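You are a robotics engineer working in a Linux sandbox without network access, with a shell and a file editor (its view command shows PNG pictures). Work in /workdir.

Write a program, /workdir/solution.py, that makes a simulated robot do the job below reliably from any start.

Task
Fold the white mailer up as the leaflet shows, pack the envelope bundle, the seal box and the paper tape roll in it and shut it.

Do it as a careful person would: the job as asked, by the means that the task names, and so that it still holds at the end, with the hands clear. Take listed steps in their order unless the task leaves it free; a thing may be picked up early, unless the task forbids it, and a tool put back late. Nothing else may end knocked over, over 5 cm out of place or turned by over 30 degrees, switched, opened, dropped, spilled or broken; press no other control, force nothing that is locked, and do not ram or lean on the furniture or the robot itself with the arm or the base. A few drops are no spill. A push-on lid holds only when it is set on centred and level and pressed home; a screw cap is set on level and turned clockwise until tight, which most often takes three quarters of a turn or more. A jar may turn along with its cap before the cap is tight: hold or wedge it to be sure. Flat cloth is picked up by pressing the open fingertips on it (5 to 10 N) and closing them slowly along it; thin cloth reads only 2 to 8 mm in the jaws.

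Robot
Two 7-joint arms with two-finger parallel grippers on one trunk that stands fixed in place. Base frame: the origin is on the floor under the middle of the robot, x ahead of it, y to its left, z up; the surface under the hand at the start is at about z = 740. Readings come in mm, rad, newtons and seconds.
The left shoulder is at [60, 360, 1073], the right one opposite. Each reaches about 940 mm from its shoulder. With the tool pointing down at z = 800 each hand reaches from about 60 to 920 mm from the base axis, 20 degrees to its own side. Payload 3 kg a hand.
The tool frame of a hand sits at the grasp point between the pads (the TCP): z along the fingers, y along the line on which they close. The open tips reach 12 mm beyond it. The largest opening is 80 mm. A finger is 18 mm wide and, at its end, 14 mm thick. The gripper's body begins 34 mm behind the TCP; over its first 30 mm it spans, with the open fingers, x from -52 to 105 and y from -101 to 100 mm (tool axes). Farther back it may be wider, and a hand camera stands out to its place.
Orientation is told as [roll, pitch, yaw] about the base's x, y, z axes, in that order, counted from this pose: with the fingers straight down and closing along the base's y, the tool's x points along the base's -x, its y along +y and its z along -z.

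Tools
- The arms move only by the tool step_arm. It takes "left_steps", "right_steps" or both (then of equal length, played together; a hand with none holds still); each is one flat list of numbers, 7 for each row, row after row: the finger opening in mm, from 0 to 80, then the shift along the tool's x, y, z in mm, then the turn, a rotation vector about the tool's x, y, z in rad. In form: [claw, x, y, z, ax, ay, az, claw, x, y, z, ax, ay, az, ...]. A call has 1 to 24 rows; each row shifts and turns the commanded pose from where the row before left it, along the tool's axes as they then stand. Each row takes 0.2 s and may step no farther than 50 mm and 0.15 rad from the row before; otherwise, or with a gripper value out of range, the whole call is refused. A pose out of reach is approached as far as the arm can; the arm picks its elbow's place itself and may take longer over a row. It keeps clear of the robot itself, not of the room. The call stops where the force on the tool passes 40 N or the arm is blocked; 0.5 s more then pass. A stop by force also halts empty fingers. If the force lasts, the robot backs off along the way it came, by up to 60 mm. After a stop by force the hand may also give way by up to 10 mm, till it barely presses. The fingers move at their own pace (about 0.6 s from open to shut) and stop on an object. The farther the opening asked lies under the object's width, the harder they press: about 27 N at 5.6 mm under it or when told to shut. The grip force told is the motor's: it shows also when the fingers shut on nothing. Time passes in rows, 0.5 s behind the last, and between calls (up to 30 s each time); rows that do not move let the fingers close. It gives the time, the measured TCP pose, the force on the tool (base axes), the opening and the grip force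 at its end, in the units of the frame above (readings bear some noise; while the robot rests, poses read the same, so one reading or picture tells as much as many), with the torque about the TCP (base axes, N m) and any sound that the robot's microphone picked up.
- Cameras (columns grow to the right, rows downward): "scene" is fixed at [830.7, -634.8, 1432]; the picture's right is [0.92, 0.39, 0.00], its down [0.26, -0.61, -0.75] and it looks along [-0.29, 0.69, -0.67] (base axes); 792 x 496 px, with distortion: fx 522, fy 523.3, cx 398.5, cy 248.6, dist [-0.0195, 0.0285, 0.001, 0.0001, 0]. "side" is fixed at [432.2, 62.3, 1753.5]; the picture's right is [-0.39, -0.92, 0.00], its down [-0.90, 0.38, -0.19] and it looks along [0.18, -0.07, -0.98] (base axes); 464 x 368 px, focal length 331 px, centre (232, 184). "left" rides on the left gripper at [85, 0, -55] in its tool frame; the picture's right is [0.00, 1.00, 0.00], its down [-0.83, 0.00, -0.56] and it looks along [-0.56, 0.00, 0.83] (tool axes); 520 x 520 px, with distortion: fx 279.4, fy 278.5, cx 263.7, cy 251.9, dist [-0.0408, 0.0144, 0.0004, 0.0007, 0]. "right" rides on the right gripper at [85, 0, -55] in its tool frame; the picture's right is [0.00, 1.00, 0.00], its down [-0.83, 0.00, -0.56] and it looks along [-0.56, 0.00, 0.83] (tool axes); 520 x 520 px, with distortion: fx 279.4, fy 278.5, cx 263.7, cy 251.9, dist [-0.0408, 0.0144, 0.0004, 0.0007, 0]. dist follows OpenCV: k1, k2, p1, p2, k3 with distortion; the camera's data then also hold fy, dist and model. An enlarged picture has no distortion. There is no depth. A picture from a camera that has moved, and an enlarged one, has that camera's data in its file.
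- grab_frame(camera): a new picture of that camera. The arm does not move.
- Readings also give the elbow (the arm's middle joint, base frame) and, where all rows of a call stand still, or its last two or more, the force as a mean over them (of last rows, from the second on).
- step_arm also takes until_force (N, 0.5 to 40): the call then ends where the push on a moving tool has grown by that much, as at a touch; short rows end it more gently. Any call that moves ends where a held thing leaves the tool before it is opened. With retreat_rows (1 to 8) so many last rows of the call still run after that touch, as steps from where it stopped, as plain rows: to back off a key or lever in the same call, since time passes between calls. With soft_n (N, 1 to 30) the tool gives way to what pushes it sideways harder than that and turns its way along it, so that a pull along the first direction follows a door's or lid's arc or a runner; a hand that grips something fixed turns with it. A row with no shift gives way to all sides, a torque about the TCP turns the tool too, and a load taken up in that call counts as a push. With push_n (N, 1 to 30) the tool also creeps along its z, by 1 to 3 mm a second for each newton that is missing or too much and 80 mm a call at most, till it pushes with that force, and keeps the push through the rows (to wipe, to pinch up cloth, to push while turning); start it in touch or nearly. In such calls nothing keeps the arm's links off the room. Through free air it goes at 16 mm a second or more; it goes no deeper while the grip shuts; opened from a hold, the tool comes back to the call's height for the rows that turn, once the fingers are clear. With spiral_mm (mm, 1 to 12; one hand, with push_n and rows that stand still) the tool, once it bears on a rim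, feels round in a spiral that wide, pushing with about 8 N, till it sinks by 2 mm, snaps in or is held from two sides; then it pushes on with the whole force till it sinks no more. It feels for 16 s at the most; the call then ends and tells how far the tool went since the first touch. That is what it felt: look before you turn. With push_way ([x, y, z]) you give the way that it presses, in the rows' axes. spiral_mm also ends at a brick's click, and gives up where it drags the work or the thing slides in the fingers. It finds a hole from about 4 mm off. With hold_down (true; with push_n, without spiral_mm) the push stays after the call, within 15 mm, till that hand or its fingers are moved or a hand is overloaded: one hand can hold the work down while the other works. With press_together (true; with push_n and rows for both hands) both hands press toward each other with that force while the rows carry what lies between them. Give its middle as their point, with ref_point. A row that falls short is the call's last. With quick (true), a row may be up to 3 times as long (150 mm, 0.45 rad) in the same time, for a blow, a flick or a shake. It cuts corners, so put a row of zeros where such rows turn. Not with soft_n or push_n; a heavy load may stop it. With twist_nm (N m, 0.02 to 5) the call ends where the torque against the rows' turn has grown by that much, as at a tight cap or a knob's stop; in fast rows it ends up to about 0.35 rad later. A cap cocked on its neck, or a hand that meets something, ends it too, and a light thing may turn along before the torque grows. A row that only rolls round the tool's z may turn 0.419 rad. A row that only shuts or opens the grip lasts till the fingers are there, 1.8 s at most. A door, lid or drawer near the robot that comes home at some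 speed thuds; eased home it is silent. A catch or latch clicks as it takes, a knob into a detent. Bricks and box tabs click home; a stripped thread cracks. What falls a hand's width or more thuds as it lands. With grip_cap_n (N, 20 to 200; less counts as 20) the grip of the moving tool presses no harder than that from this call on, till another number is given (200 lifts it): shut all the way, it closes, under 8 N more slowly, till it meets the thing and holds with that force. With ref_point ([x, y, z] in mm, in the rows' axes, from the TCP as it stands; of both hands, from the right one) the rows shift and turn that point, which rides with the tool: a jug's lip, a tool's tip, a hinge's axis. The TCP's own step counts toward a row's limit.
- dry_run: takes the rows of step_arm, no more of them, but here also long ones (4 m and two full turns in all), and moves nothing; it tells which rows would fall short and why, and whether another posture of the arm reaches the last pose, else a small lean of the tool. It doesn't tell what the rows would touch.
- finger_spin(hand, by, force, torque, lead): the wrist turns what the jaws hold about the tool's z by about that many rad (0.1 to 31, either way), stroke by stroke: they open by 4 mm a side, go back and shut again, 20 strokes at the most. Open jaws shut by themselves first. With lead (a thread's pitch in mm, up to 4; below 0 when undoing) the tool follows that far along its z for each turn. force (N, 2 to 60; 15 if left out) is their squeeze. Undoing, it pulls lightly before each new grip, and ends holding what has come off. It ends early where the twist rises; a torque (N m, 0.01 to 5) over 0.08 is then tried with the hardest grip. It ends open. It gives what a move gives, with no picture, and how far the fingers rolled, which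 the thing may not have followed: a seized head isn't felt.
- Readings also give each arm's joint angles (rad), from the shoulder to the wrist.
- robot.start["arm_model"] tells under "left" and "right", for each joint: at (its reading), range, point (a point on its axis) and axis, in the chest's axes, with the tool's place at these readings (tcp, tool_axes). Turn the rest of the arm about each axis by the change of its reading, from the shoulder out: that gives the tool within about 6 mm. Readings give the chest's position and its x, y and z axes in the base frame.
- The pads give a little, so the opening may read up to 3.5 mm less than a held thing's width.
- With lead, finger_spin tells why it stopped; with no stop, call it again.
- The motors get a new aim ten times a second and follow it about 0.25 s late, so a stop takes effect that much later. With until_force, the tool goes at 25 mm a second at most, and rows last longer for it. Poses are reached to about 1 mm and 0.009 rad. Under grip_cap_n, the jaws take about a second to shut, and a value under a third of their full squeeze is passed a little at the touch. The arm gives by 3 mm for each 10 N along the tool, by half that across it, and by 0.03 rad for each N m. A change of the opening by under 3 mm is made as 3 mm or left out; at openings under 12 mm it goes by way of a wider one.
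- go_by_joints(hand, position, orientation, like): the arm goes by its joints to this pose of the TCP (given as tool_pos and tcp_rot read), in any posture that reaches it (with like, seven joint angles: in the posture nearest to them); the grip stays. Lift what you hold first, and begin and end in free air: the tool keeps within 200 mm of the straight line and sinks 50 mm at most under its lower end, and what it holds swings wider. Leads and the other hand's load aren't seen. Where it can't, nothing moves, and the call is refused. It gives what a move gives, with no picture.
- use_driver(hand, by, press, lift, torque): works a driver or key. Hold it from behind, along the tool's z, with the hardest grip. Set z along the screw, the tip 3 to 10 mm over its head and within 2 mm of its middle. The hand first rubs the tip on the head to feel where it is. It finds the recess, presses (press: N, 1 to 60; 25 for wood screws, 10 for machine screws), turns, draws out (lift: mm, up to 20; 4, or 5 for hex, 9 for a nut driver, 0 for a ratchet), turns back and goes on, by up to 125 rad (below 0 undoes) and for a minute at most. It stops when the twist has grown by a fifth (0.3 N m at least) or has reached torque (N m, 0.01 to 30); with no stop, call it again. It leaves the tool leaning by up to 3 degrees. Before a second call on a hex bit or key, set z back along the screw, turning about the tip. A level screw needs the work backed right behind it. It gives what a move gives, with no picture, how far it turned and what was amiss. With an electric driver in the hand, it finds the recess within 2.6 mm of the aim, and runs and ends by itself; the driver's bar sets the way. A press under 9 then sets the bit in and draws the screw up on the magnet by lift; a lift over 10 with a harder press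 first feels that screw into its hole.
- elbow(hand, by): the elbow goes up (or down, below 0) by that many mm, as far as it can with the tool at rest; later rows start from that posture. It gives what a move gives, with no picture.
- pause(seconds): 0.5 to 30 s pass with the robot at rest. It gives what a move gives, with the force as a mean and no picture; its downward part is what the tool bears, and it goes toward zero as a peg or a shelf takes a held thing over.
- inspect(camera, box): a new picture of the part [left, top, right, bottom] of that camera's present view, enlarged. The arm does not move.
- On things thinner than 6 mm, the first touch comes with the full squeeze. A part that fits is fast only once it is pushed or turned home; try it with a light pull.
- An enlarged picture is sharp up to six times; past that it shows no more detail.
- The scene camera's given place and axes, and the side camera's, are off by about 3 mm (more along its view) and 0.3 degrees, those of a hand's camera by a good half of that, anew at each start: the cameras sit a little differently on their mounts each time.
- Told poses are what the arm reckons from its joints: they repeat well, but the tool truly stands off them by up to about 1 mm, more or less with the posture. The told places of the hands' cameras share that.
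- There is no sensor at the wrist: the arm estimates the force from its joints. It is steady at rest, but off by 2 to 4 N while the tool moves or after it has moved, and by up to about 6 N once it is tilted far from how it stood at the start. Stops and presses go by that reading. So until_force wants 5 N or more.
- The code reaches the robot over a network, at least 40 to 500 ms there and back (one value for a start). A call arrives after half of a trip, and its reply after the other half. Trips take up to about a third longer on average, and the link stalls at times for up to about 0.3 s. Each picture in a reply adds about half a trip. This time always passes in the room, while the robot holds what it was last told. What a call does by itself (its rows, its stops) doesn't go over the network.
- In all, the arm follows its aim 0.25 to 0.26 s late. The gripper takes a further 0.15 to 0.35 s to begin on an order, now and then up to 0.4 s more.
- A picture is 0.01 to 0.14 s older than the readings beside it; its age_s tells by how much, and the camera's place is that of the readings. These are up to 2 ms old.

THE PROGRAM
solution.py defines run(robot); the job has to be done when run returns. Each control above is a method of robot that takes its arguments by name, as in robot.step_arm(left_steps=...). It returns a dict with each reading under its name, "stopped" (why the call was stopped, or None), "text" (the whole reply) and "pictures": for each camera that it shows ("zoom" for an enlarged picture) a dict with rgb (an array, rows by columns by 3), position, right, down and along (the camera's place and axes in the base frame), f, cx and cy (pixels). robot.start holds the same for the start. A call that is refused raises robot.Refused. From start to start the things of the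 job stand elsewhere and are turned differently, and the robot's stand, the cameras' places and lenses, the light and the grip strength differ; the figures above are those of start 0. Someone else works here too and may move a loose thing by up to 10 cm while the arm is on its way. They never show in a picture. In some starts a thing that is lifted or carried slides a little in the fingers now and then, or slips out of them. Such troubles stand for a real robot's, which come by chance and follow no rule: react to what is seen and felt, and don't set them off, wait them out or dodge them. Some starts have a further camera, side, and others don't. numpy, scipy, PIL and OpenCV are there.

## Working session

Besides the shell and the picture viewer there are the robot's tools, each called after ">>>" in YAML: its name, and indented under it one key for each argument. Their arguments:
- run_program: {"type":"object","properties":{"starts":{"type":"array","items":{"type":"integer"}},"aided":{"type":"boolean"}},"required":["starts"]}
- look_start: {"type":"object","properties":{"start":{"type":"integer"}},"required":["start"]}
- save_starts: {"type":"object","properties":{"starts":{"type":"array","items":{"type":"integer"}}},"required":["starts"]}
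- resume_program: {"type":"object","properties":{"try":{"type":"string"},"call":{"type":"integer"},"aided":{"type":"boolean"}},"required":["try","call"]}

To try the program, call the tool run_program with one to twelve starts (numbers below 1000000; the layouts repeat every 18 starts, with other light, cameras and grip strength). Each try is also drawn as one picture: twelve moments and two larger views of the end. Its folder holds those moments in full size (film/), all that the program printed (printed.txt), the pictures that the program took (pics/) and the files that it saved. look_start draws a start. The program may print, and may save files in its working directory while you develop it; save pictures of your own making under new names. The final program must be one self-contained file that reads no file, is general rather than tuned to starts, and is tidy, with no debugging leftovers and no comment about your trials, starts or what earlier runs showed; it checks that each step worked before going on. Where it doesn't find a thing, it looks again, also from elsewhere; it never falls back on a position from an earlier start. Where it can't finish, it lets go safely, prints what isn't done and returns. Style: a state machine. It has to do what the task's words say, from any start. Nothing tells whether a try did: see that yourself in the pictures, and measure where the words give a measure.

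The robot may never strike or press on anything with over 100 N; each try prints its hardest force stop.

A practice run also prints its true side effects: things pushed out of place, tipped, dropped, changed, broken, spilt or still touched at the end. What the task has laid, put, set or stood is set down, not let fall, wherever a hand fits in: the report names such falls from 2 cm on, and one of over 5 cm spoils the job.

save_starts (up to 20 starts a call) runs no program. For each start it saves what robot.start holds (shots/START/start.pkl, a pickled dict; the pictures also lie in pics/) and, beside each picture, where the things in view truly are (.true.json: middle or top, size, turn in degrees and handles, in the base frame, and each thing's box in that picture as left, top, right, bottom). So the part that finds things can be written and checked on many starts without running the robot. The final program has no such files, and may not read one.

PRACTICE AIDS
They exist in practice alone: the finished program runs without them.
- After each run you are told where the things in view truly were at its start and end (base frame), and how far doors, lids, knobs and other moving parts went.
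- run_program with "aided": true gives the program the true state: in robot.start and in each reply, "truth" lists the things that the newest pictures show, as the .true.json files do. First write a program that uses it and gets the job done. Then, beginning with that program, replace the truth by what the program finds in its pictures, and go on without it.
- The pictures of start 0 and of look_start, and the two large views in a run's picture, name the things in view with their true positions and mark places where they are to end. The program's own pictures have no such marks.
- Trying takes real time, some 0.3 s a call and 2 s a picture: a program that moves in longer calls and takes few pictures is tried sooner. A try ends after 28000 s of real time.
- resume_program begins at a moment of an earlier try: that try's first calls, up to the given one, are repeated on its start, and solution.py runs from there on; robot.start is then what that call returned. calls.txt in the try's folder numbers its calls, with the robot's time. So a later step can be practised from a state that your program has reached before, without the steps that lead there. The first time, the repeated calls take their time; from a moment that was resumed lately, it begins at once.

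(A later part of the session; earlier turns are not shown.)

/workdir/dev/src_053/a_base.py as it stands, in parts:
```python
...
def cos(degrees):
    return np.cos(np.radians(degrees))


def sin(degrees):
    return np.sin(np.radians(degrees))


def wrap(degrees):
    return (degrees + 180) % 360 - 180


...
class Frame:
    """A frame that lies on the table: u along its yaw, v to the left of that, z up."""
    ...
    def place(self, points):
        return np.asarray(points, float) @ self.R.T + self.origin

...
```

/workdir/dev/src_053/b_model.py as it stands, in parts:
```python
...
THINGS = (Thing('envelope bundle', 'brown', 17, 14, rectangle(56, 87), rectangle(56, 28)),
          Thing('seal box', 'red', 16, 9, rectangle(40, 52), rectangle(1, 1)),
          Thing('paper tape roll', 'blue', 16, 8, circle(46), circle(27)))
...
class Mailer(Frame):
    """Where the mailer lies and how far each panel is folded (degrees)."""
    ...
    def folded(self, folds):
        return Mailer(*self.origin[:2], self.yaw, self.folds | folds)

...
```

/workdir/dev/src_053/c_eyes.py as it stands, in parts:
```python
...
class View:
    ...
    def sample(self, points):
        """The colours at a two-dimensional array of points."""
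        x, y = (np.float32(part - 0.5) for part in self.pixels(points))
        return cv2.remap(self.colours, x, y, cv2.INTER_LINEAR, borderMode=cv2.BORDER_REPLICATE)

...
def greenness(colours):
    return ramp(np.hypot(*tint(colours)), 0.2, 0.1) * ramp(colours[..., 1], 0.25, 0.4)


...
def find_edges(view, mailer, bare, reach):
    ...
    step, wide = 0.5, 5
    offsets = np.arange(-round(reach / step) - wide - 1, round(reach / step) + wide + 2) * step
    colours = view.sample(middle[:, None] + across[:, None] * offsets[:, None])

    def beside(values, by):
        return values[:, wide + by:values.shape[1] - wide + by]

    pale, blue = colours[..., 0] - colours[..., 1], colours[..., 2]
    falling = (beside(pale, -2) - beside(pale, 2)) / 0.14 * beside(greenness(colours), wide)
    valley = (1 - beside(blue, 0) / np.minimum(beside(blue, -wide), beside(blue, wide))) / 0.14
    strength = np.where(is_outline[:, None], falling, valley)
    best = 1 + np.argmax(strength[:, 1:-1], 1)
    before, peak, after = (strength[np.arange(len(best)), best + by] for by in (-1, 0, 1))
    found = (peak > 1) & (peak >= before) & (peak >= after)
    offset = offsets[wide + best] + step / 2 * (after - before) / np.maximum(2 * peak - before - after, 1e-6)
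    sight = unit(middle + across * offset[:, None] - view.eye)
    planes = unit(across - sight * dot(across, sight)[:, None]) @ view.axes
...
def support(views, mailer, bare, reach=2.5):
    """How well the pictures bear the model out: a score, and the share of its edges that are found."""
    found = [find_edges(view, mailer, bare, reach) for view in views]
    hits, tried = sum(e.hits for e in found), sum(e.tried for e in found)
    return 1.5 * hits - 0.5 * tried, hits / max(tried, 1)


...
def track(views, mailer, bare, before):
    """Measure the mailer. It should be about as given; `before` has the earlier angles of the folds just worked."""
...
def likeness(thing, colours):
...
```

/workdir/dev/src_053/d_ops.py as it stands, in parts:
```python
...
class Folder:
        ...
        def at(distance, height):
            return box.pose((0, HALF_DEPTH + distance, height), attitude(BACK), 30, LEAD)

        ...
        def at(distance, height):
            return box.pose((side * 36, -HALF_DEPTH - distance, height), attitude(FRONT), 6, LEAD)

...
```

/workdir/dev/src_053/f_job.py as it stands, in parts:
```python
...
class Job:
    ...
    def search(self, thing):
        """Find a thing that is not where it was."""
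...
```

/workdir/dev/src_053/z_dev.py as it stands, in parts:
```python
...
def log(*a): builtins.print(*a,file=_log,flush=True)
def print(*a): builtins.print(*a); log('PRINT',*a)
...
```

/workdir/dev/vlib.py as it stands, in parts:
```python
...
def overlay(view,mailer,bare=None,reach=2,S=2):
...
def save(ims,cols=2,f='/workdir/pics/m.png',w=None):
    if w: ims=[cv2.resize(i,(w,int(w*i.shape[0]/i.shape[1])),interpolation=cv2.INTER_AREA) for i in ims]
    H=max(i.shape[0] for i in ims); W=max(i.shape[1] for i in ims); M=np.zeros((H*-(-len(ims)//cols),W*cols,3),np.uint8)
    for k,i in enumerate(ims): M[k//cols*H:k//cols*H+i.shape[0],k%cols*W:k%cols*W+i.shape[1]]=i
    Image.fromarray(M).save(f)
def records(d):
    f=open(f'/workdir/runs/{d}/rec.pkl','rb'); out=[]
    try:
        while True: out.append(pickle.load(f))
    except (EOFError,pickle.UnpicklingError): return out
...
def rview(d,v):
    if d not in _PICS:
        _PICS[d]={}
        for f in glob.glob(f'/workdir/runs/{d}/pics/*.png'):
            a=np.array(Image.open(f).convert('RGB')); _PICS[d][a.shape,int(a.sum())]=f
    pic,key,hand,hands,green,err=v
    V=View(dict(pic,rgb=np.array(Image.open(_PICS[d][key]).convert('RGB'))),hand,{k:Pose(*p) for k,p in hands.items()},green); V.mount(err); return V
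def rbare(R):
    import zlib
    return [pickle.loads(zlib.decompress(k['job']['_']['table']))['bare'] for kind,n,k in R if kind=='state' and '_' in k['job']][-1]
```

```bash
cd /workdir; cat dev/v10.py; cat dev/vlib.py; cat dev/v6.py; for s in 108 110 112 113 115; do echo == $s; grep 'TRACK' runs/053_start$s/log.txt | tail -1; tail -2 runs/053_start$s/log.txt | cut -c1-250; done
```

```text
exec(open('/workdir/dev/vlib.py').read())
d=sys.argv[1]; R=records(d); bare=rbare(R); ims=[]; done=set()
for kind,n,k in R:
    if kind=='track' and str(n) in sys.argv[2:] and n not in done:
        done.add(n); V=[rview(d,v) for v in k['views']]; m=track(V,Mailer(*k['prior']),bare,k['changed'])
        print(n,[round(support([v],m,bare)[1],2) for v in V],[round(support([v],fit([v],m,bare,{}),bare)[1],2) for v in V])
        ims+=[overlay(v,m,bare,2.5) for v in V]
save(ims,2,w=700)
import glob,pickle,time,sys,json
from PIL import Image
exec(''.join(open(f).read() for f in sorted(glob.glob('/workdir/src/[a-y]_*.py'))))
np.set_printoptions(precision=2,suppress=True,linewidth=200)
def mkview(x,green=None):
    tag,h,pic,hands,tr=x[:5]
    return View(pic,h,{k:Pose(*v) for k,v in hands.items()},table_green(pic['rgb']) if green is None else green)
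def overlay(view,mailer,bare=None,reach=2,S=2):
    im=cv2.resize(view.picture['rgb'],None,fx=S,fy=S,interpolation=cv2.INTER_CUBIC)
    for o in mailer.outlines():
        p=np.stack(view.pixels(o),-1)*S-.5
        cv2.polylines(im,[(p*16).astype(np.int32)],True,(255,0,255),1,cv2.LINE_AA,4)
    if bare is not None:
        e=find_edges(view,mailer,bare,reach); P=mailer.edges()[0][e.samples]
        for p in np.stack(view.pixels(P),-1)*S: cv2.circle(im,tuple(p.astype(int)),2,(255,255,0),-1)
    return im
def save(ims,cols=2,f='/workdir/pics/m.png',w=None):
    if w: ims=[cv2.resize(i,(w,int(w*i.shape[0]/i.shape[1])),interpolation=cv2.INTER_AREA) for i in ims]
    H=max(i.shape[0] for i in ims); W=max(i.shape[1] for i in ims); M=np.zeros((H*-(-len(ims)//cols),W*cols,3),np.uint8)
    for k,i in enumerate(ims): M[k//cols*H:k//cols*H+i.shape[0],k%cols*W:k%cols*W+i.shape[1]]=i
    Image.fromarray(M).save(f)
def records(d):
    f=open(f'/workdir/runs/{d}/rec.pkl','rb'); out=[]
    try:
        while True: out.append(pickle.load(f))
    except (EOFError,pickle.UnpicklingError): return out
_PICS={}
def rview(d,v):
    if d not in _PICS:
        _PICS[d]={}
        for f in glob.glob(f'/workdir/runs/{d}/pics/*.png'):
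            a=np.array(Image.open(f).convert('RGB')); _PICS[d][a.shape,int(a.sum())]=f
    pic,key,hand,hands,green,err=v
    V=View(dict(pic,rgb=np.array(Image.open(_PICS[d][key]).convert('RGB'))),hand,{k:Pose(*p) for k,p in hands.items()},green); V.mount(err); return V
def rbare(R):
    import zlib
    return [pickle.loads(zlib.decompress(k['job']['_']['table']))['bare'] for kind,n,k in R if kind=='state' and '_' in k['job']][-1]
# re-run track on recorded looks
exec(open('/workdir/dev/vlib.py').read())
def abbr(n): return ''.join(w[0] for w in n.split())
for d in sys.argv[1:]:
    d,_,only=d.partition(':'); R=records(d); bare=rbare(R)
    for kind,n,k in R:
        if kind=='track' and k['truth'] and (not only or str(n) in only.split(',')):
            V=[rview(d,v) for v in k['views']]; ch=k['changed']; ch=ch if isinstance(ch,dict) else dict.fromkeys(ch,0.)
            t0=time.time(); m=track(V,Mailer(*k['prior']),bare,ch); t=Mailer(*k['truth']); e=m.origin-t.origin
            print(d,n,f'{time.time()-t0:.1f}s sh={support(V,m,bare)[1]:.2f} d=({e[0]:.1f},{e[1]:.1f},{wrap(m.yaw-t.yaw):.1f})',' '.join(f"{abbr(x)}={a:.0f}/{t.folds[x]:.0f}"+('!!' if abs(a-t.folds[x])>8 else '') for x,a in m.folds.items() if x in ch or abs(a-t.folds[x])>2.5))
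== 108
  TRACK ['l', 't'] share=0.88 2.2s d=(0.5,0.2,0.1) l=88/92 rr=90/88 rw=98/95 lw=98/95
[480] 948s stand_aside:1540 L[ 450  286 1031]F[ 0 -1 -1]o80 R[ 450 -374 1030]F[ 0  0 -2]o80 | ([544.0, -44.0], -95.0, 0) lfe=89 low=90 lr=89 rfe=89 row=90 rr=88  
PRINT The mailer is folded, packed and shut.
== 110
  TRACK ['l', 't'] share=0.89 2.4s d=(-1.3,-0.2,0.4) lr=90/87 liw=90/93
[479] 1065s stand_aside:1540 L[ 451  164 1029]F[ 1 -1 -1]o80 R[ 451 -497 1031]F[ 0 -1  0]o79 | ([536.0, -167.0], -92.0, 0) lfe=89 low=90 lr=87 rfe=89 row=90 rr=89  
PRINT The mailer is folded, packed and shut.
== 112
  TRACK ['l', 't'] share=0.86 3.1s d=(-1.0,0.3,-0.2) rr=90/85 riw=90/95 lr=90/88
[462] 1099s stand_aside:1540 L[ 450  355 1030]F[ 0 -3 -1]o80 R[ 450 -304 1030]F[ 0  0 -2]o80 | ([537.0, 25.0], -88.0, 0) lfe=89 low=90 lr=88 rfe=89 row=90 rr=85  
PRINT The mailer is folded, packed and shut.
== 113
  TRACK ['l', 't'] share=0.80 2.4s d=(0.5,-1.0,-0.5) l=88/92 rr=90/87 lr=90/88 lw=102/98
[468] 1006s stand_aside:1540 L[ 450  257 1030]F[-2 -2  1]o80 R[ 449 -404 1030]F[2 0 1]o80 | ([554.0, -73.0], -91.0, 0) lfe=89 low=90 lr=88 rfe=89 row=90 rr=87  
PRINT The mailer is folded, packed and shut.
== 115
  TRACK ['l', 't'] share=0.78 2.3s d=(0.1,-1.0,-0.2) lr=90/86 liw=90/93
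[499] 1034s stand_aside:1540 L[ 450  210 1030]F[ 0 -1  0]o80 R[ 450 -450 1030]F[ 1  0 -1]o80 | ([544.0, -119.0], -94.0, 0) lfe=89 lr=86 rfe=89 row=90 rr=88  
PRINT The mailer is folded, packed and shut.
```

```bash
cd /workdir; python3 dev/v10.py 053_start120 440 456
```

```text
440 [np.float64(0.88), np.float64(0.88)] [np.float64(0.88), np.float64(0.87)]
456 [np.float64(0.89), np.float64(0.9)] [np.float64(0.9), np.float64(0.9)]
```

View /workdir/pics/m.png

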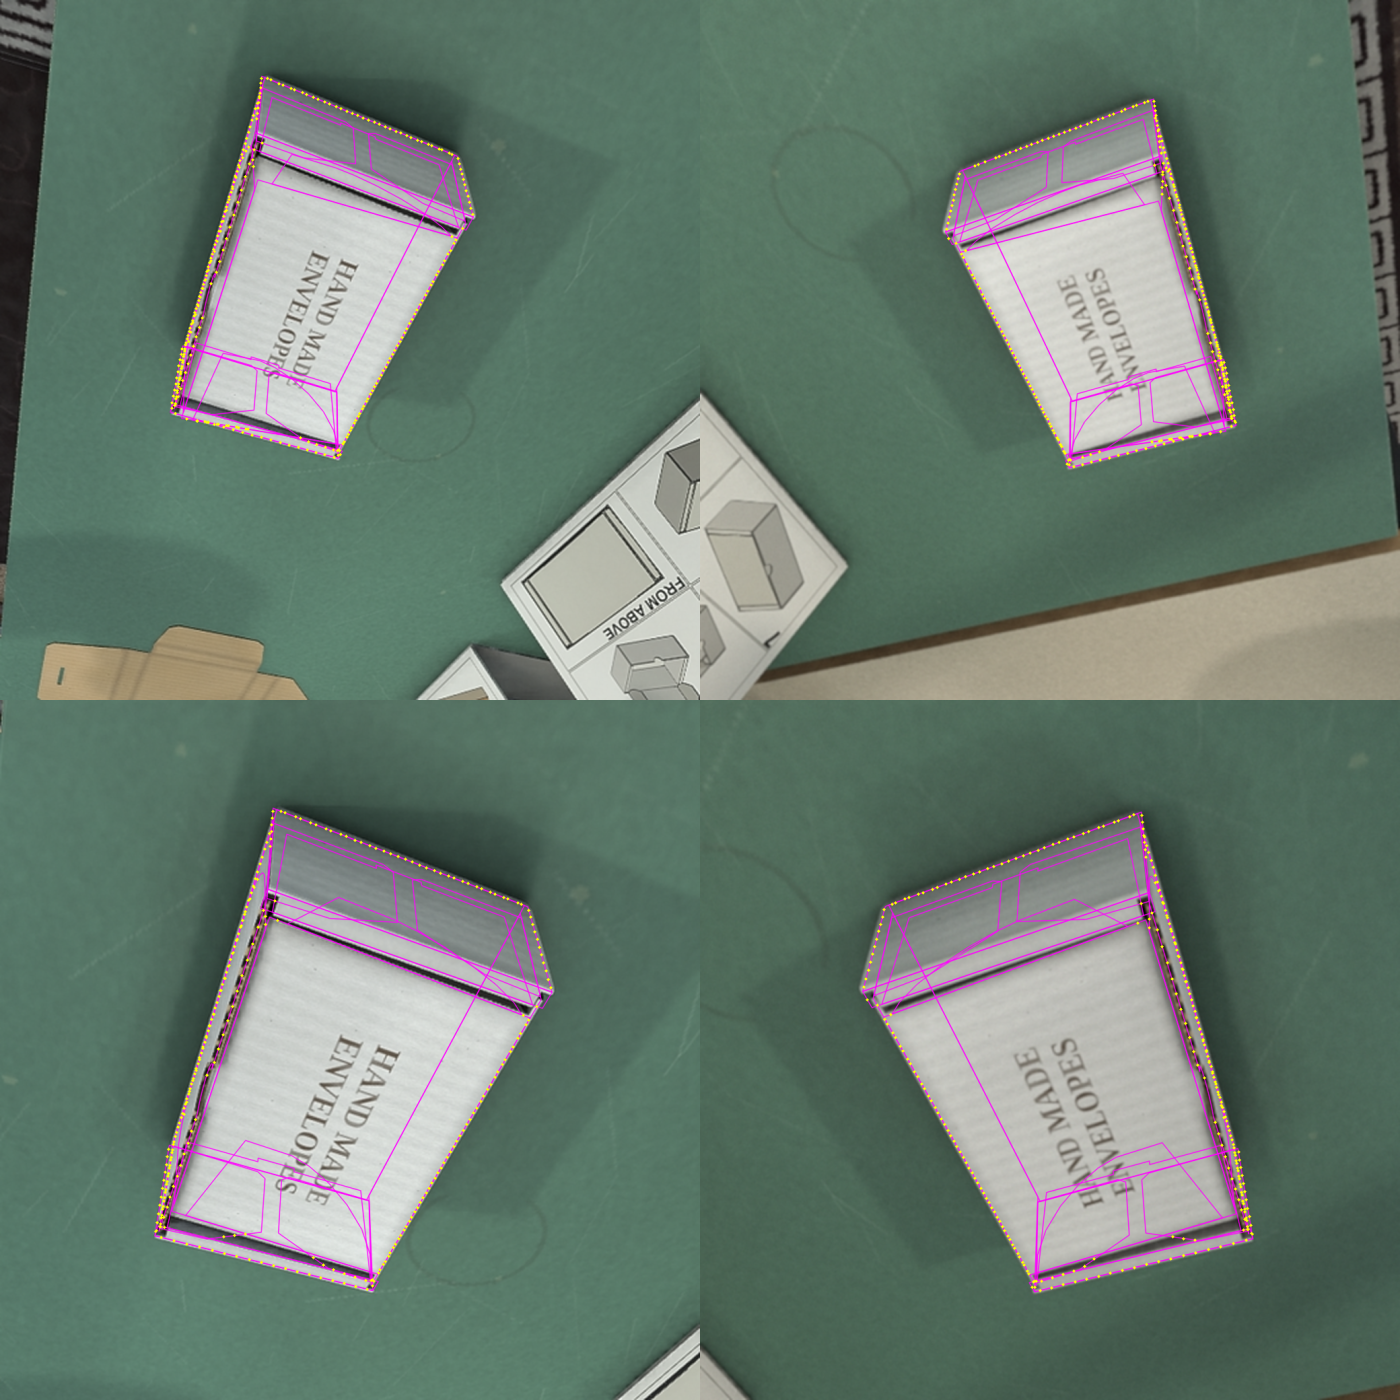

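```bash
cd /workdir; cat > dev/stats.py <<'E'
import re,sys,glob,numpy as np
for d in sorted(glob.glob(f'/workdir/runs/{sys.argv[1]}*')):
    L=open(d+'/log.txt').read().split('\n')
    tr=[(float(m[1]),*map(float,m[2].split(','))) for l in L if (m:=re.search(r'TRACK .* share=([\d.]+) .*d=\(([^)]*)\)',l))]
    cf=[float(m[1]) for l in L if (m:=re.search(r'CONFIRM share=([\d.]+)',l))]
    tr=np.array(tr).reshape(-1,4)
    print(d.split('/')[-1],len(tr),'share min %.2f'%tr[:,0].min(),'dxy p90 %.1f max %.1f'%(np.percentile(np.hypot(tr[:,1],tr[:,2]),90),np.hypot(tr[:,1],tr[:,2]).max()),'yaw max %.1f'%abs(tr[:,3]).max(),'confirm min %.2f'%min(cf))
    last=None
    for l in L:
        if '!!' in l and 'TRACK' in l: print('    ',l[:150])
        if l.startswith('PRINT While') or 'Given' in l or ('SPOT' in l and 'None' in l): print('    ',l[:150])
        m=re.search(r'^\[(\d+)\] \S+ (\S+) .*\| \(\[([-\d.]+), ([-\d.]+)\], ([-\d.]+)',l)
        if m:
            p=np.array([float(m[i]) for i in (3,4,5)])
            if last is not None and (np.hypot(*(p-last)[:2])>6 or abs((p[2]-last[2]+180)%360-180)>4) and not re.match('slide|carry',m[2]): print('     move',m[1],m[2],last,p)
            last=p
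E
python3 dev/stats.py 053
```

```text
053_start108 30 share min 0.75 dxy p90 1.1 max 1.4 yaw max 0.9 confirm min 0.69
       SPOT blue r=30 base=0 None ([686.0, -261.0, 748.0], 28.0, 0)
     PRINT While folding the wings: a hand is blocked.
053_start110 30 share min 0.78 dxy p90 1.9 max 2.9 yaw max 0.8 confirm min 0.61
053_start112 30 share min 0.76 dxy p90 1.7 max 1.9 yaw max 0.5 confirm min 0.72
     PRINT While folding the wings: a place is out of reach.
     move 451 shut_lid:1166 [547.  23. -90.] [537.  24. -88.]
053_start113 31 share min 0.59 dxy p90 1.6 max 1.9 yaw max 0.7 confirm min 0.43
     move 325 lay:1237 [544. -61. -90.] [548. -75. -94.]
     move 353 lay:1237 [548. -75. -94.] [552. -69. -91.]
     PRINT While folding the wings: a place is out of reach.
     PRINT While folding the wings: a place is out of reach.
053_start115 31 share min 0.58 dxy p90 1.2 max 1.5 yaw max 0.6 confirm min 0.36
     PRINT While packing the three things: the jaws do not hold the thing.
       SPOT red r=49 base=19 None ([533.0, 69.0, 748.0], 90.0, 0)
       SPOT red r=30 base=0 None ([533.0, 69.0, 748.0], 90.0, 0)
     move 488 shut_lid:1166 [ 551. -115.  -90.] [ 544. -119.  -94.]
053_start116 24 share min 0.33 dxy p90 1.8 max 30.5 yaw max 0.8 confirm min 0.57
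     move 305 lay:1237 [ 544. -120.  -90.] [ 545. -167.  -98.]
     PRINT While packing the three things: the thing does not go into the mailer.
       SPOT red r=49 base=19 None ([534.0, 80.0, 748.0], -89.0, 0)
       SPOT red r=30 base=0 None ([534.0, 80.0, 748.0], -89.0, 0)
     move 349 lay:1237 [ 546. -167.  -98.] [ 546. -193. -105.]
     move 377 lay:1237 [ 546. -193. -105.] [ 551. -187. -102.]
     move 412 let_go_front:1007 [ 550. -187. -101.] [ 558. -188.  -98.]
     PRINT While folding the wings: a place is out of reach.
     PRINT While folding the wings: a place is out of reach.
     PRINT While folding the wings: a place is out of reach.
     PRINT While folding the wings: a place is out of reach.
     PRINT While folding the wings: a place is out of reach.
     PRINT While folding the wings: a place is out of reach.
     PRINT While folding the wings: a place is out of reach.
     PRINT While folding the wings: a place is out of reach.
     PRINT While folding the wings: a place is out of reach.
     PRINT While folding the wings: a place is out of reach.
     PRINT While folding the wings: a place is out of reach.
     PRINT While folding the wings: a place is out of reach.
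     PRINT While folding the wings: a place is out of reach.
     PRINT While folding the wings: a place is out of reach.
     PRINT Given up on getting over a trouble. Not done: folding the wings, folding the tuck, shutting the lid.
053_start118 31 share min 0.73 dxy p90 1.6 max 1.7 yaw max 0.7 confirm min 0.58
       TRACK [] share=0.86 0.3s d=(0.4,-1.2,0.6) l=80/92!! lr=90/87 liw=90/93
     PRINT While shutting the lid: step_arm was refused: -4.471650259929859 is not a number from 0 to 80.
053_start120 32 share min 0.76 dxy p90 2.0 max 2.1 yaw max 0.7 confirm min 0.73
     PRINT While folding the wings: a hand is blocked.
     move 431 shut_lid:1166 [553.  44. -92.] [547.  47. -91.]
       TRACK ['l', 't'] share=0.88 2.6s d=(0.0,-1.0,0.3) l=81/92!! rr=90/82!! riw=90/97
       TRACK [] share=0.89 0.3s d=(-0.9,-1.0,0.3) l=80/92!! t=94/88 rr=90/82 riw=90/97
     PRINT While shutting the lid: step_arm was refused: -24.88555557734766 is not a number from 0 to 80.
       TRACK ['l', 't'] share=0.90 1.1s d=(-0.8,-1.7,0.3) rr=90/82!! riw=90/97 lr=91/88
```

```bash
cd /workdir; grep -B8 -A12 'SPOT blue r=30 base=0 None' runs/053_start108/log.txt | sed -E 's/ (bw|fw|[lr]fe|[lr]be|[lr]iw|[lr]ow|[lr]r)=(8[7-9]|9[0-2])\b//g; s/\.0\b//g; s/ +/ /g' | cut -c1-170; grep 'SPOT blue' runs/053_start108/log.txt; echo; grep -B12 -A3 'jaws do not hold' runs/053_start115/log.txt | sed -E 's/ (bw|fw|[lr]fe|[lr]be|[lr]iw|[lr]ow|[lr]r)=(8[7-9]|9[0-2])\b//g; s/\.0\b//g; s/ +/ /g' | cut -c1-170; grep -n -B4 'CONFIRM share=0.[34]' runs/053_start11[35]/log.txt | cut -c1-220; grep -n -B2 'TRACK.*share=0.5' runs/053_start11[35]/log.txt | cut -c1-220
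```

```text
 SPOT blue r=480 base=0 (array([ 610.2, -286. ]), 0) ([612, -287, 748], 27, 0)
 SURVEY d=(1,-0.1,-0.2) flat (588, -17, 180) up (545, -40, -90) {'left': (-1, -1), 'right': (1, 1)} {'blue': (680, -318, 0)}
STATE park @8 side=1 held=None t=11
[9] 24s stand_aside:1540 L[ 450 347 1029]F[0 0 0]o80 | ([577, 17], -116, 0) 
[10] 25s stand_aside:1540 L[ 450 347 1030]F[ 0 0 -1]o80 | ([577, 17], -116, 0) 
 ~ paper tape roll [ 686. -261. 748. 28. 0.]
[11] 30s hover:1188 R[ 611 -287 815]F[-2 0 0]o80 | ([577, 17], -116, 0) 
[12] 30s hover:1188 R[ 610 -286 815]F[-1 0 0]o80 | ([577, 17], -116, 0) 
 SPOT blue r=30 base=0 None ([686, -261, 748], 28, 0)
[14] 34s search:1502 R[ 591 -297 1006]F[ 0 1 -1]o80 | ([577, 17], -116, 0) 
[15] 35s search:1502 R[ 591 -297 1005]F[1 1 0]o80 | ([577, 17], -116, 0) 
 SPOT blue r=200 base=0 (array([ 685.2, -262. ]), 0) ([686, -261, 748], 28, 0)
[17] 38s stand_aside:1540 L[ 450 347 1030]F[0 0 0]o80 | ([577, 17], -116, 0) 
[18] 38s stand_aside:1540 L[ 450 347 1030]F[0 0 0]o80 | ([577, 17], -116, 0) 
[19] 42s hover:1188 R[ 685 -261 815]F[0 1 0]o80 | ([577, 17], -116, 0) 
[20] 42s hover:1188 R[ 684 -263 815]F[-1 -1 -1]o80 | ([577, 17], -116, 0) 
 SPOT blue r=30 base=0 (array([ 685.2, -261. ]), 0) ([686, -261, 748], 28, 0)
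[22] 44s pick:1196 R[ 685 -261 780]F[-1 0 0]o72 | ([577, 17], -116, 0) 
[23] 46s pick:1197 R[ 685 -261 760]F[ 0 1 -1]o72 | ([577, 17], -116, 0) 
[24] 48s pick:1200 R[ 685 -261 760]F[ 0 1 -1]o45 | ([577, 17], -116, 0) 
 ~ paper tape roll [ 686. -261. 775. 28. 0.]
  SPOT blue r=480 base=0 (array([ 610.2, -286. ]), 0) ([612.0, -287.0, 748.0], 27.0, 0)
  SPOT blue r=30 base=0 None ([686.0, -261.0, 748.0], 28.0, 0)
  SPOT blue r=200 base=0 (array([ 685.2, -262. ]), 0) ([686.0, -261.0, 748.0], 28.0, 0)
  SPOT blue r=30 base=0 (array([ 685.2, -261. ]), 0) ([686.0, -261.0, 748.0], 28.0, 0)
  SPOT blue r=480 base=0 (array([ 680. , -318.1]), 0) ([680.0, -318.0, 748.0], 28.0, 0)
  SPOT blue r=30 base=0 (array([ 679.1, -318.6]), 0) ([680.0, -318.0, 748.0], 28.0, 0)
  SPOT blue r=49 base=35 (array([548.7, -40.9]), 0) ([549.0, -40.0, 784.0], -5.0, 0)

 SPOT red r=30 base=0 (array([650.2, 170.3]), 24) ([650, 170, 748], 24, 0)
[321] 673s pick:1196 L[650 172 780]F[ 1 -1 2]o66 | ([544, -118], -90, 0) l=7 
[322] 674s pick:1197 L[650 172 760]F[1 0 1]o66 | ([544, -118], -90, 0) l=7 
[323] 676s pick:1200 L[650 172 760]F[1 0 1]o39 | ([544, -118], -90, 0) l=7 
 ~ seal box [651. 170. 776. 24. 0.]
[324] 677s pick:1201 L[650 172 789]F[1 0 1]o39 | ([544, -118], -90, 0) l=7 
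 ~ seal box [532. 131. 776. 90. 0.]
[325] 681s bring:1227 L[530 131 788]F[2 0 1]o39 | ([544, -118], -90, 0) l=7 
[326] 682s bring:1227 L[530 131 788]F[2 0 0]o39 | ([544, -118], -90, 0) l=7 
 ~ seal box [533. 69. 748. 90. 0.]
[327] 684s bring:1228 L[530 21 788]F[1 0 0]o0 | ([544, -118], -90, 0) l=7 STOP stopped in row 5 (left hand): the held thing left the tool; the commanded pose is now the m
[328] 685s bring:1228 L[529 20 788]F[1 0 0]o0 | ([544, -118], -90, 0) l=7 
PRINT While packing the three things: the jaws do not hold the thing.
[329] 687s back_off:1556 L[522 20 848]F[0 1 1]o25 | ([544, -118], -90, 0) l=7 
[330] 692s look:1464 L[ 492 22 1161]F[1 0 1]o80 R[ 493 -260 1160]F[0 1 0]o80 | ([544, -118], -90, 0) l=7 
[331] 693s look:1464 L[ 493 22 1160]F[1 0 0]o80 R[ 493 -260 1160]F[0 1 0]o80 | ([544, -118], -90, 0) l=7 
runs/053_start113/log.txt-480-STATE tuck @429 side=1 held=None t=911
runs/053_start113/log.txt-481-[430] 917s go_by_joints left [ 0.5 -0.2 -0.   2.2  0.2  1.  -0.8] [ 0.5 -0.2  0.   2.2  0.2  1.  -0.8] 
runs/053_start113/log.txt-482-[431] 921s hold_rim:1122 L[554  22 840]F[-1 -1  2]o60 | ([552.0, -69.0], -91.0, 0) bw=89 fw=89 lbe=89 lfe=89 liw=91 low=90 lr=88 lw=98 l=7 rw=97  
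runs/053_start113/log.txt-483-[432] 922s hold_rim:1122 L[555  21 841]F[-1  0 -1]o60 | ([552.0, -69.0], -91.0, 0) bw=89 fw=89 lbe=89 lfe=89 liw=91 low=90 lr=88 lw=98 l=7 rw=97  
runs/053_start113/log.txt:484:  CONFIRM share=0.43 d=(-0.3,-1.4,-0.4) l=10/7 lw=102/98
--
runs/053_start115/log.txt-512-STATE tuck @460 side=1 held=None t=943
runs/053_start115/log.txt-513-[461] 949s go_by_joints left [ 0.6 -0.2  0.   2.1  0.2  1.  -0.7] [ 0.5 -0.2  0.1  2.1  0.2  1.  -0.7] 
runs/053_start115/log.txt-514-[462] 952s hold_rim:1122 L[549 -22 840]F[ 0 -1  0]o60 | ([549.0, -113.0], -91.0, 0) bw=89 fw=89 lbe=89 lfe=89 liw=93 low=90 lr=87 lw=96 l=6 rw=96  
runs/053_start115/log.txt-515-[463] 953s hold_rim:1122 L[551 -21 840]F[1 0 0]o60 | ([549.0, -113.0], -91.0, 0) bw=89 fw=89 lbe=89 lfe=89 liw=93 low=90 lr=87 lw=96 l=6 rw=96  
runs/053_start115/log.txt:516:  CONFIRM share=0.36 d=(0.3,-0.9,0.1) lr=90/87 liw=90/93
runs/053_start113/log.txt-469-[419] 893s look:1464 L[ 491   62 1085]F[ 2  0 -1]o80 | ([551.0, -69.0], -91.0, 0) bw=89 fw=89 lfe=89 liw=91 l=6 rbe=89 rfe=89 riw=92 row=90 rr=88 rw=97  
runs/053_start113/log.txt-470-[420] 898s go_by_joints left [-1.1  1.   1.9  2.3 -1.1  1.2  0.4] [-1.1  1.   1.9  2.3 -1.1  1.1  0.4] 
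runs/053_start113/log.txt:471:  TRACK ['lw'] share=0.59 0.5s d=(0.3,-0.6,-0.3) 
runs/053_start113/log.txt:472:  TRACK ['lw'] share=0.59 0.5s d=(0.3,-0.8,-0.3) 
--
runs/053_start115/log.txt-472-[424] 870s go_by_joints left [-0.9  1.   1.8  2.2 -1.1  1.2  0.5] [-0.9  1.   1.8  2.2 -1.1  1.2  0.5] 
runs/053_start115/log.txt-473-  TRACK ['lw'] share=0.60 0.5s d=(-0.5,-0.4,0.5) fw=93/89
runs/053_start115/log.txt:474:  TRACK ['lw'] share=0.58 0.6s d=(-0.5,-0.2,0.6) fw=93/89
```

```bash
cd /workdir; cat > dev/v11.py <<'E'
exec(open('/workdir/dev/vlib.py').read())
ims=[]
for a in sys.argv[1:]:
    d,_,calls=a.partition(':'); R=records(d); bare=rbare(R); done=set()
    for kind,n,k in R:
        if kind in('confirm','track') and str(n) in calls.split(',') and n not in done:
            done.add(n); V=[rview(d,v) for v in k['views']]; m=Mailer(*k.get('got',k['prior']))
            print(d,n,kind,[round(float(support([v],m,bare,4)[1]),2) for v in V])
            ims+=[overlay(v,m,bare,4) for v in V]
save(ims,2,w=640)
E
python3 dev/v11.py 053_start115:464,425 053_start113:433,421
```

```text
053_start115 425 track [0.61]
053_start115 464 confirm [0.36]
053_start113 421 track [0.61]
053_start113 433 confirm [0.43]
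```

View /workdir/pics/m.png

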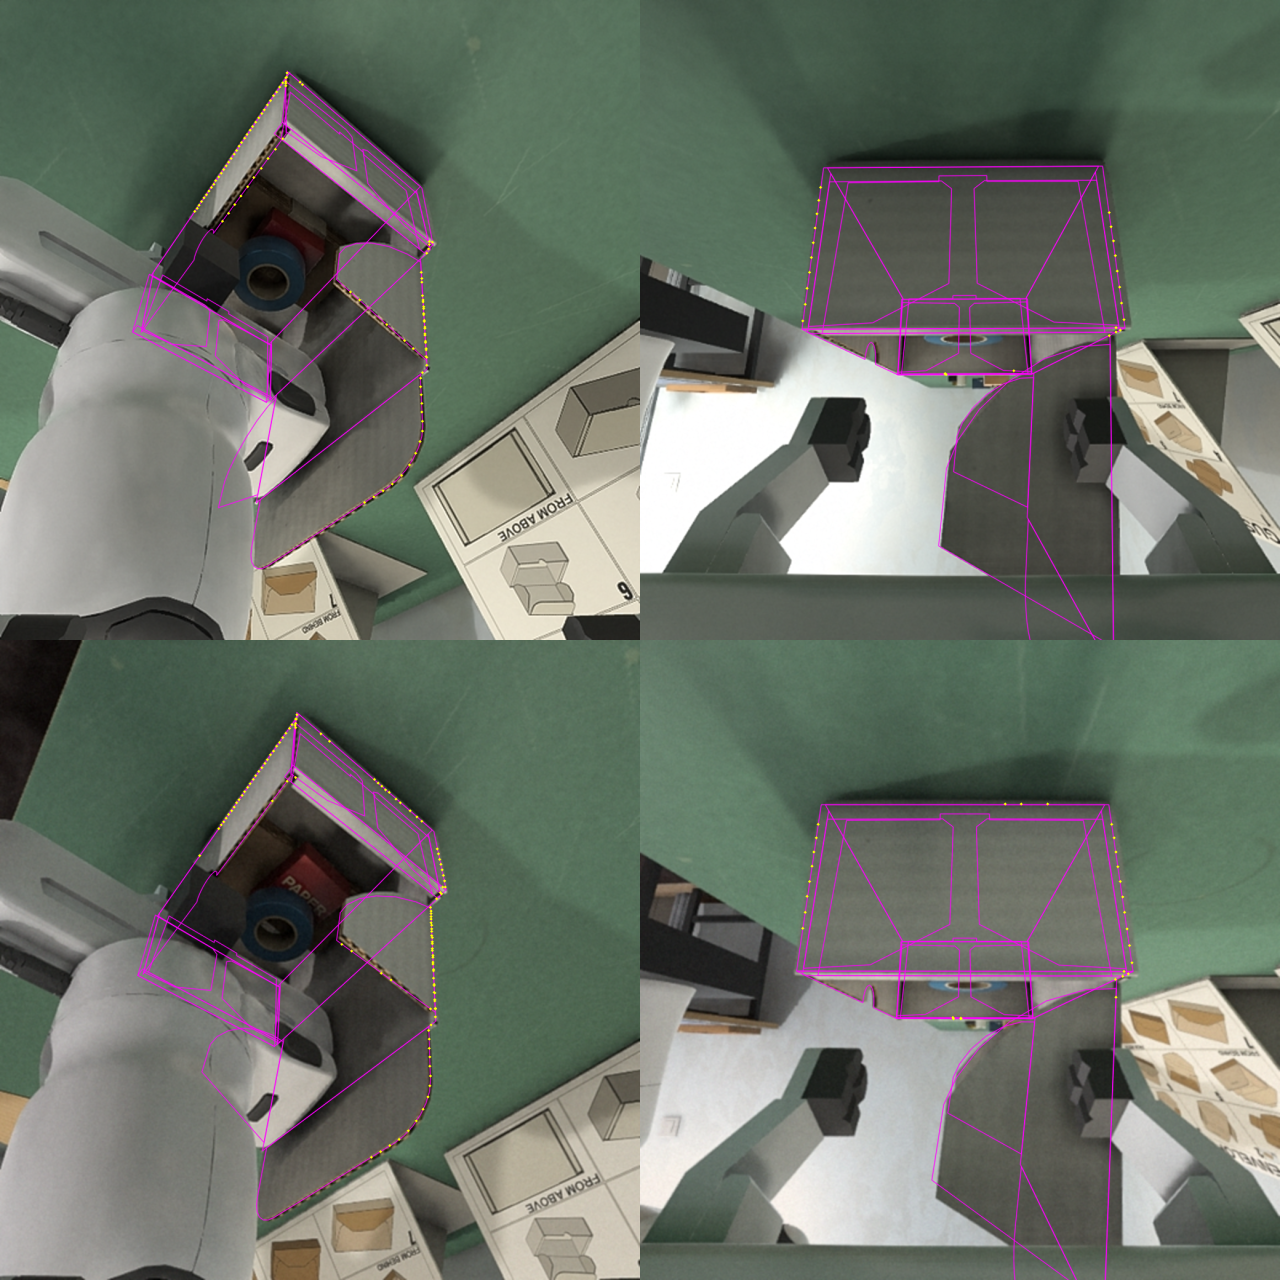

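```bash
cd /workdir; cat > dev/v12.py <<'E'
# shares of true and displaced models on recorded confirms, and track errors
exec(open('/workdir/dev/vlib.py').read())
rng=np.random.default_rng(0); ok=[];bad=[];tr=[]
for d in sys.argv[1:]:
    R=records(d); bare=rbare(R); done=set()
    for kind,n,k in R:
        if kind=='confirm':
            V=[rview(d,v) for v in k['views']]; m=Mailer(*k['prior']); ok.append(support(V,m,bare,4)[1])
            for i in range(4):
                a=rng.uniform(0,360); r=rng.uniform(25,100)
                bad.append(support(V,m.at(Frame(m.origin[0]+r*cos(a),m.origin[1]+r*sin(a),m.yaw+rng.normal()*5)),bare,4)[1])
        if kind=='track' and k['truth'] and n not in done:
            done.add(n); V=[rview(d,v) for v in k['views']]; ch=k['changed']
            m=track(V,Mailer(*k['prior']),bare,ch); t=Mailer(*k['truth']); e=m.origin-t.origin
            errs={x:m.folds[x]-t.folds[x] for x in ch}
            tr.append((support(V,m,bare)[1],np.hypot(*e[:2]),abs(wrap(m.yaw-t.yaw)),max(map(abs,errs.values()),default=0)))
            if tr[-1][3]>6: print(d,n,{x:round(v) for x,v in errs.items() if abs(v)>4})
P=lambda a:np.percentile(a,[0,2,10,50,90,98,100])
print('ok',P(ok),'\nbad',P(bad)); tr=np.array(tr)
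for i,n in enumerate(['share','xy','yaw','fold']): print(n,P(tr[:,i]))
E
(python3 dev/v12.py 053_start113 053_start115 053_start110 053_start120 > /tmp/a.txt &
sed -i 's|^exec(.*glob.*)))$|SRC="".join(open(f).read() for f in sorted(glob.glob(os.environ.get("SRC","/workdir/src")+"/[a-y]_*.py"))); exec(SRC)|; s/^import glob,pickle,time,sys,json/import glob,pickle,time,sys,json,os/' dev/vlib.py
rm -rf /tmp/s2; cp -r src /tmp/s2; python3 - <<'E'
p='/tmp/s2/c_eyes.py'; s=open(p).read()
s=s.replace("""    falling = (beside(pale, -2) - beside(pale, 2)) / 0.14 * beside(greenness(colours), wide)""","""    contrast = np.interp(beside(colours[..., 1], -wide), (0.7, 1.3), (0.07, 0.14))      # card in the shade has less
    falling = (beside(pale, -2) - beside(pale, 2)) / contrast * beside(greenness(colours), wide)""")
open(p,'w').write(s)
E
SRC=/tmp/s2 python3 dev/v12.py 053_start113 053_start115 053_start110 053_start120 > /tmp/b.txt; wait); cat /tmp/a.txt; echo; cat /tmp/b.txt
```

```text
053_start120 440 {'lid': -11}
ok [0.36 0.41 0.66 0.85 0.96 0.99 1.  ] 
bad [0.   0.   0.   0.03 0.14 0.28 0.37]
share [0.58 0.59 0.75 0.85 0.91 0.92 0.93]
xy [0.2  0.36 0.52 1.19 1.83 2.08 2.93]
yaw [0.   0.01 0.04 0.2  0.56 0.69 0.8 ]
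fold [ 0.    0.    0.    0.    1.43  2.91 10.67]

053_start110 395 {'left wing': 47}
053_start120 440 {'tuck': -10}
ok [0.66 0.67 0.76 0.87 0.97 0.98 1.  ] 
bad [0.   0.   0.   0.03 0.15 0.31 0.38]
share [0.75 0.76 0.79 0.87 0.92 0.92 0.93]
xy [0.11 0.31 0.47 1.13 1.85 2.14 2.95]
yaw [0.   0.01 0.04 0.19 0.58 0.71 0.82]
fold [ 0.    0.    0.    0.13  1.63  4.62 46.61]
```

```bash
cd /workdir; grep -n -B3 -A1 "TRACK \['lw'\]" runs/053_start110/log.txt | cut -c1-200; SRC=/tmp/s2 python3 dev/v10.py 053_start110 395; cat > /tmp/t.py <<'E'
exec(open('/workdir/dev/vlib.py').read())
d='053_start110'; R=records(d); bare=rbare(R)
for kind,n,k in R:
    if kind=='track' and n==395:
        V=[rview(d,v) for v in k['views']]; m=Mailer(*k['got']); print(k['changed'],k['truth'][3]['left wing'])
        print([(a,round(float(support(V,m.folded({'left wing':a}),bare)[0]),1)) for a in range(60,150,6)])
        print(track(V,Mailer(*k['prior']),bare,k['changed']).folds)
E
SRC=/tmp/s2 python3 /tmp/t.py
```

```text
436-[392] 857s look:1464 L[ 482  -38 1089]F[ 2 -1 -4]o80 | ([540.0, -163.0], -90.0, 0) bw=90 fw=90 lfe=89 liw=92 lr=87 rbe=90 rfe=89 riw=88 row=90 rr=91  
437-[393] 858s look:1464 L[ 481  -38 1090]F[ 2 -1 -4]o80 | ([540.0, -163.0], -90.0, 0) bw=90 fw=90 lfe=89 liw=92 lr=87 rbe=90 rfe=89 riw=88 row=90 rr=91  
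438-[394] 862s go_by_joints left [-0.7  1.   1.8  2.1 -1.2  1.2  0.6] [-0.7  1.   1.8  2.1 -1.1  1.2  0.5] 
439:  TRACK ['lw'] share=0.83 0.6s d=(-1.5,1.1,0.5) fw=93/90 lr=90/87
440-STATE wings @395 side=-1 held=('right', (40, -12)) t=862
--
449-[404] 892s look:1464 L[ 481  -45 1088]F[ 1 -1  0]o80 | ([540.0, -163.0], -90.0, 0) bw=90 fw=90 lfe=89 liw=92 lr=87 rbe=90 rfe=89 riw=89 row=90 rr=90  
450-[405] 893s look:1464 L[ 481  -45 1090]F[ 2 -1 -1]o80 | ([540.0, -163.0], -90.0, 0) bw=90 fw=90 lfe=89 liw=92 lr=87 rbe=90 rfe=89 riw=89 row=90 rr=90  
451-[406] 897s go_by_joints left [-0.7  1.   1.8  2.1 -1.1  1.2  0.6] [-0.7  1.   1.8  2.1 -1.1  1.2  0.5] 
452:  TRACK ['lw'] share=0.78 0.4s d=(-1.4,1.4,0.5) fw=93/90 lr=90/87
453-STATE wings @407 side=-1 held=('right', (40, -12)) t=897
395 [np.float64(0.8)] [np.float64(0.8)]
{'left wing': 0.0} 51.391765907375536
[(60, 60.9), (66, 59.6), (72, 61.1), (78, 59.0), (84, 58.9), (90, 59.3), (96, 62.8), (102, 62.0), (108, 60.6), (114, 60.6), (120, 60.6), (126, 61.2), (132, 61.2), (138, 60.7), (144, 61.1)]
{'floor': 0.0, 'front wall': np.float64(93.15455638665895), 'back wall': np.float64(91.65469186773444), 'lid': -1.2197335231856317, 'tuck': 0.0, 'right front ear': np.float64(89.0), 'right back ear': np.float64(89.0), 'right outer wall': np.float64(90.0), 'right rim': np.float64(90.0), 'right inner wall': np.float64(90.0), 'right wing': 0.0, 'left front ear': np.float64(89.03959842855824), 'left back ear': np.float64(89.0), 'left outer wall': np.float64(89.52738165243575), 'left rim': np.float64(90.06320641442265), 'left inner wall': np.float64(90.0), 'left wing': np.float64(98.00646508707656)}
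```

View /workdir/pics/m.png

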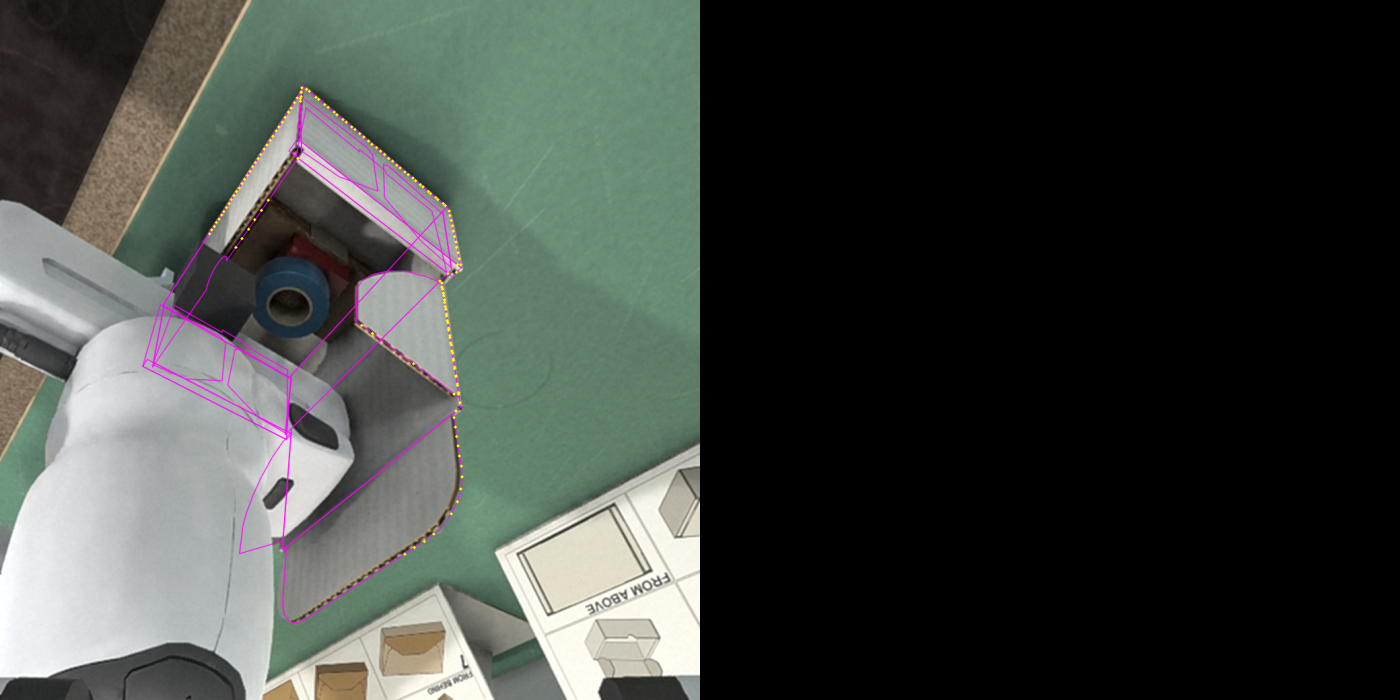

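```bash
cd /workdir; cp /tmp/s2/c_eyes.py src/c_eyes.py; cat > dev/v13.py <<'E'
exec(open('/workdir/dev/vlib.py').read())
ims=[]
for d in sorted(glob.glob('/workdir/runs/05[23]*')):
    d=d.split('/')[-1]; R=records(d); m=None; out=[]
    for kind,n,k in R:
        if kind=='track': m=Mailer(*k['got'])
        if kind=='spot' and k['radius']==49:
            V=rview(d,k['views'][0]); a=[]
            for th,z in zip(THINGS,(19,35,51)):
                u,v=np.meshgrid(np.arange(-72,73.),np.arange(-46,47.)); g=m.place(np.stack([u,v,0*u+z],-1))
                a.append(int(likeness(th,V.sample(g)).sum()))
            out.append(f"{k['thing'][:4]}:{a}")
    print(d,*out)
E
python3 dev/v13.py
```

```text
052_start1
052_start2
052_start4
052_start5
052_start7
052_start8
053_start108 enve:[3274, 0, 0] seal:[2142, 1943, 0] pape:[1829, 554, 1014]
053_start110 enve:[3106, 0, 0] seal:[2290, 1980, 0] pape:[1982, 608, 1022]
053_start112 enve:[3237, 0, 0] seal:[1990, 1975, 0] pape:[1734, 609, 1024]
053_start113 enve:[3203, 0, 0] seal:[2816, 1913, 0] pape:[1975, 1210, 1002]
053_start115 enve:[3171, 0, 0] seal:[3162, 0, 0] seal:[2310, 1946, 0] pape:[1832, 603, 1002]
053_start116 enve:[3238, 0, 0] seal:[3271, 0, 0] seal:[2943, 1882, 0] pape:[2233, 1543, 991]
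053_start118 enve:[3186, 0, 0] seal:[2089, 1930, 0] pape:[1787, 596, 1019]
053_start120 enve:[3150, 0, 0] seal:[2215, 1906, 0] pape:[1940, 578, 1002]
```

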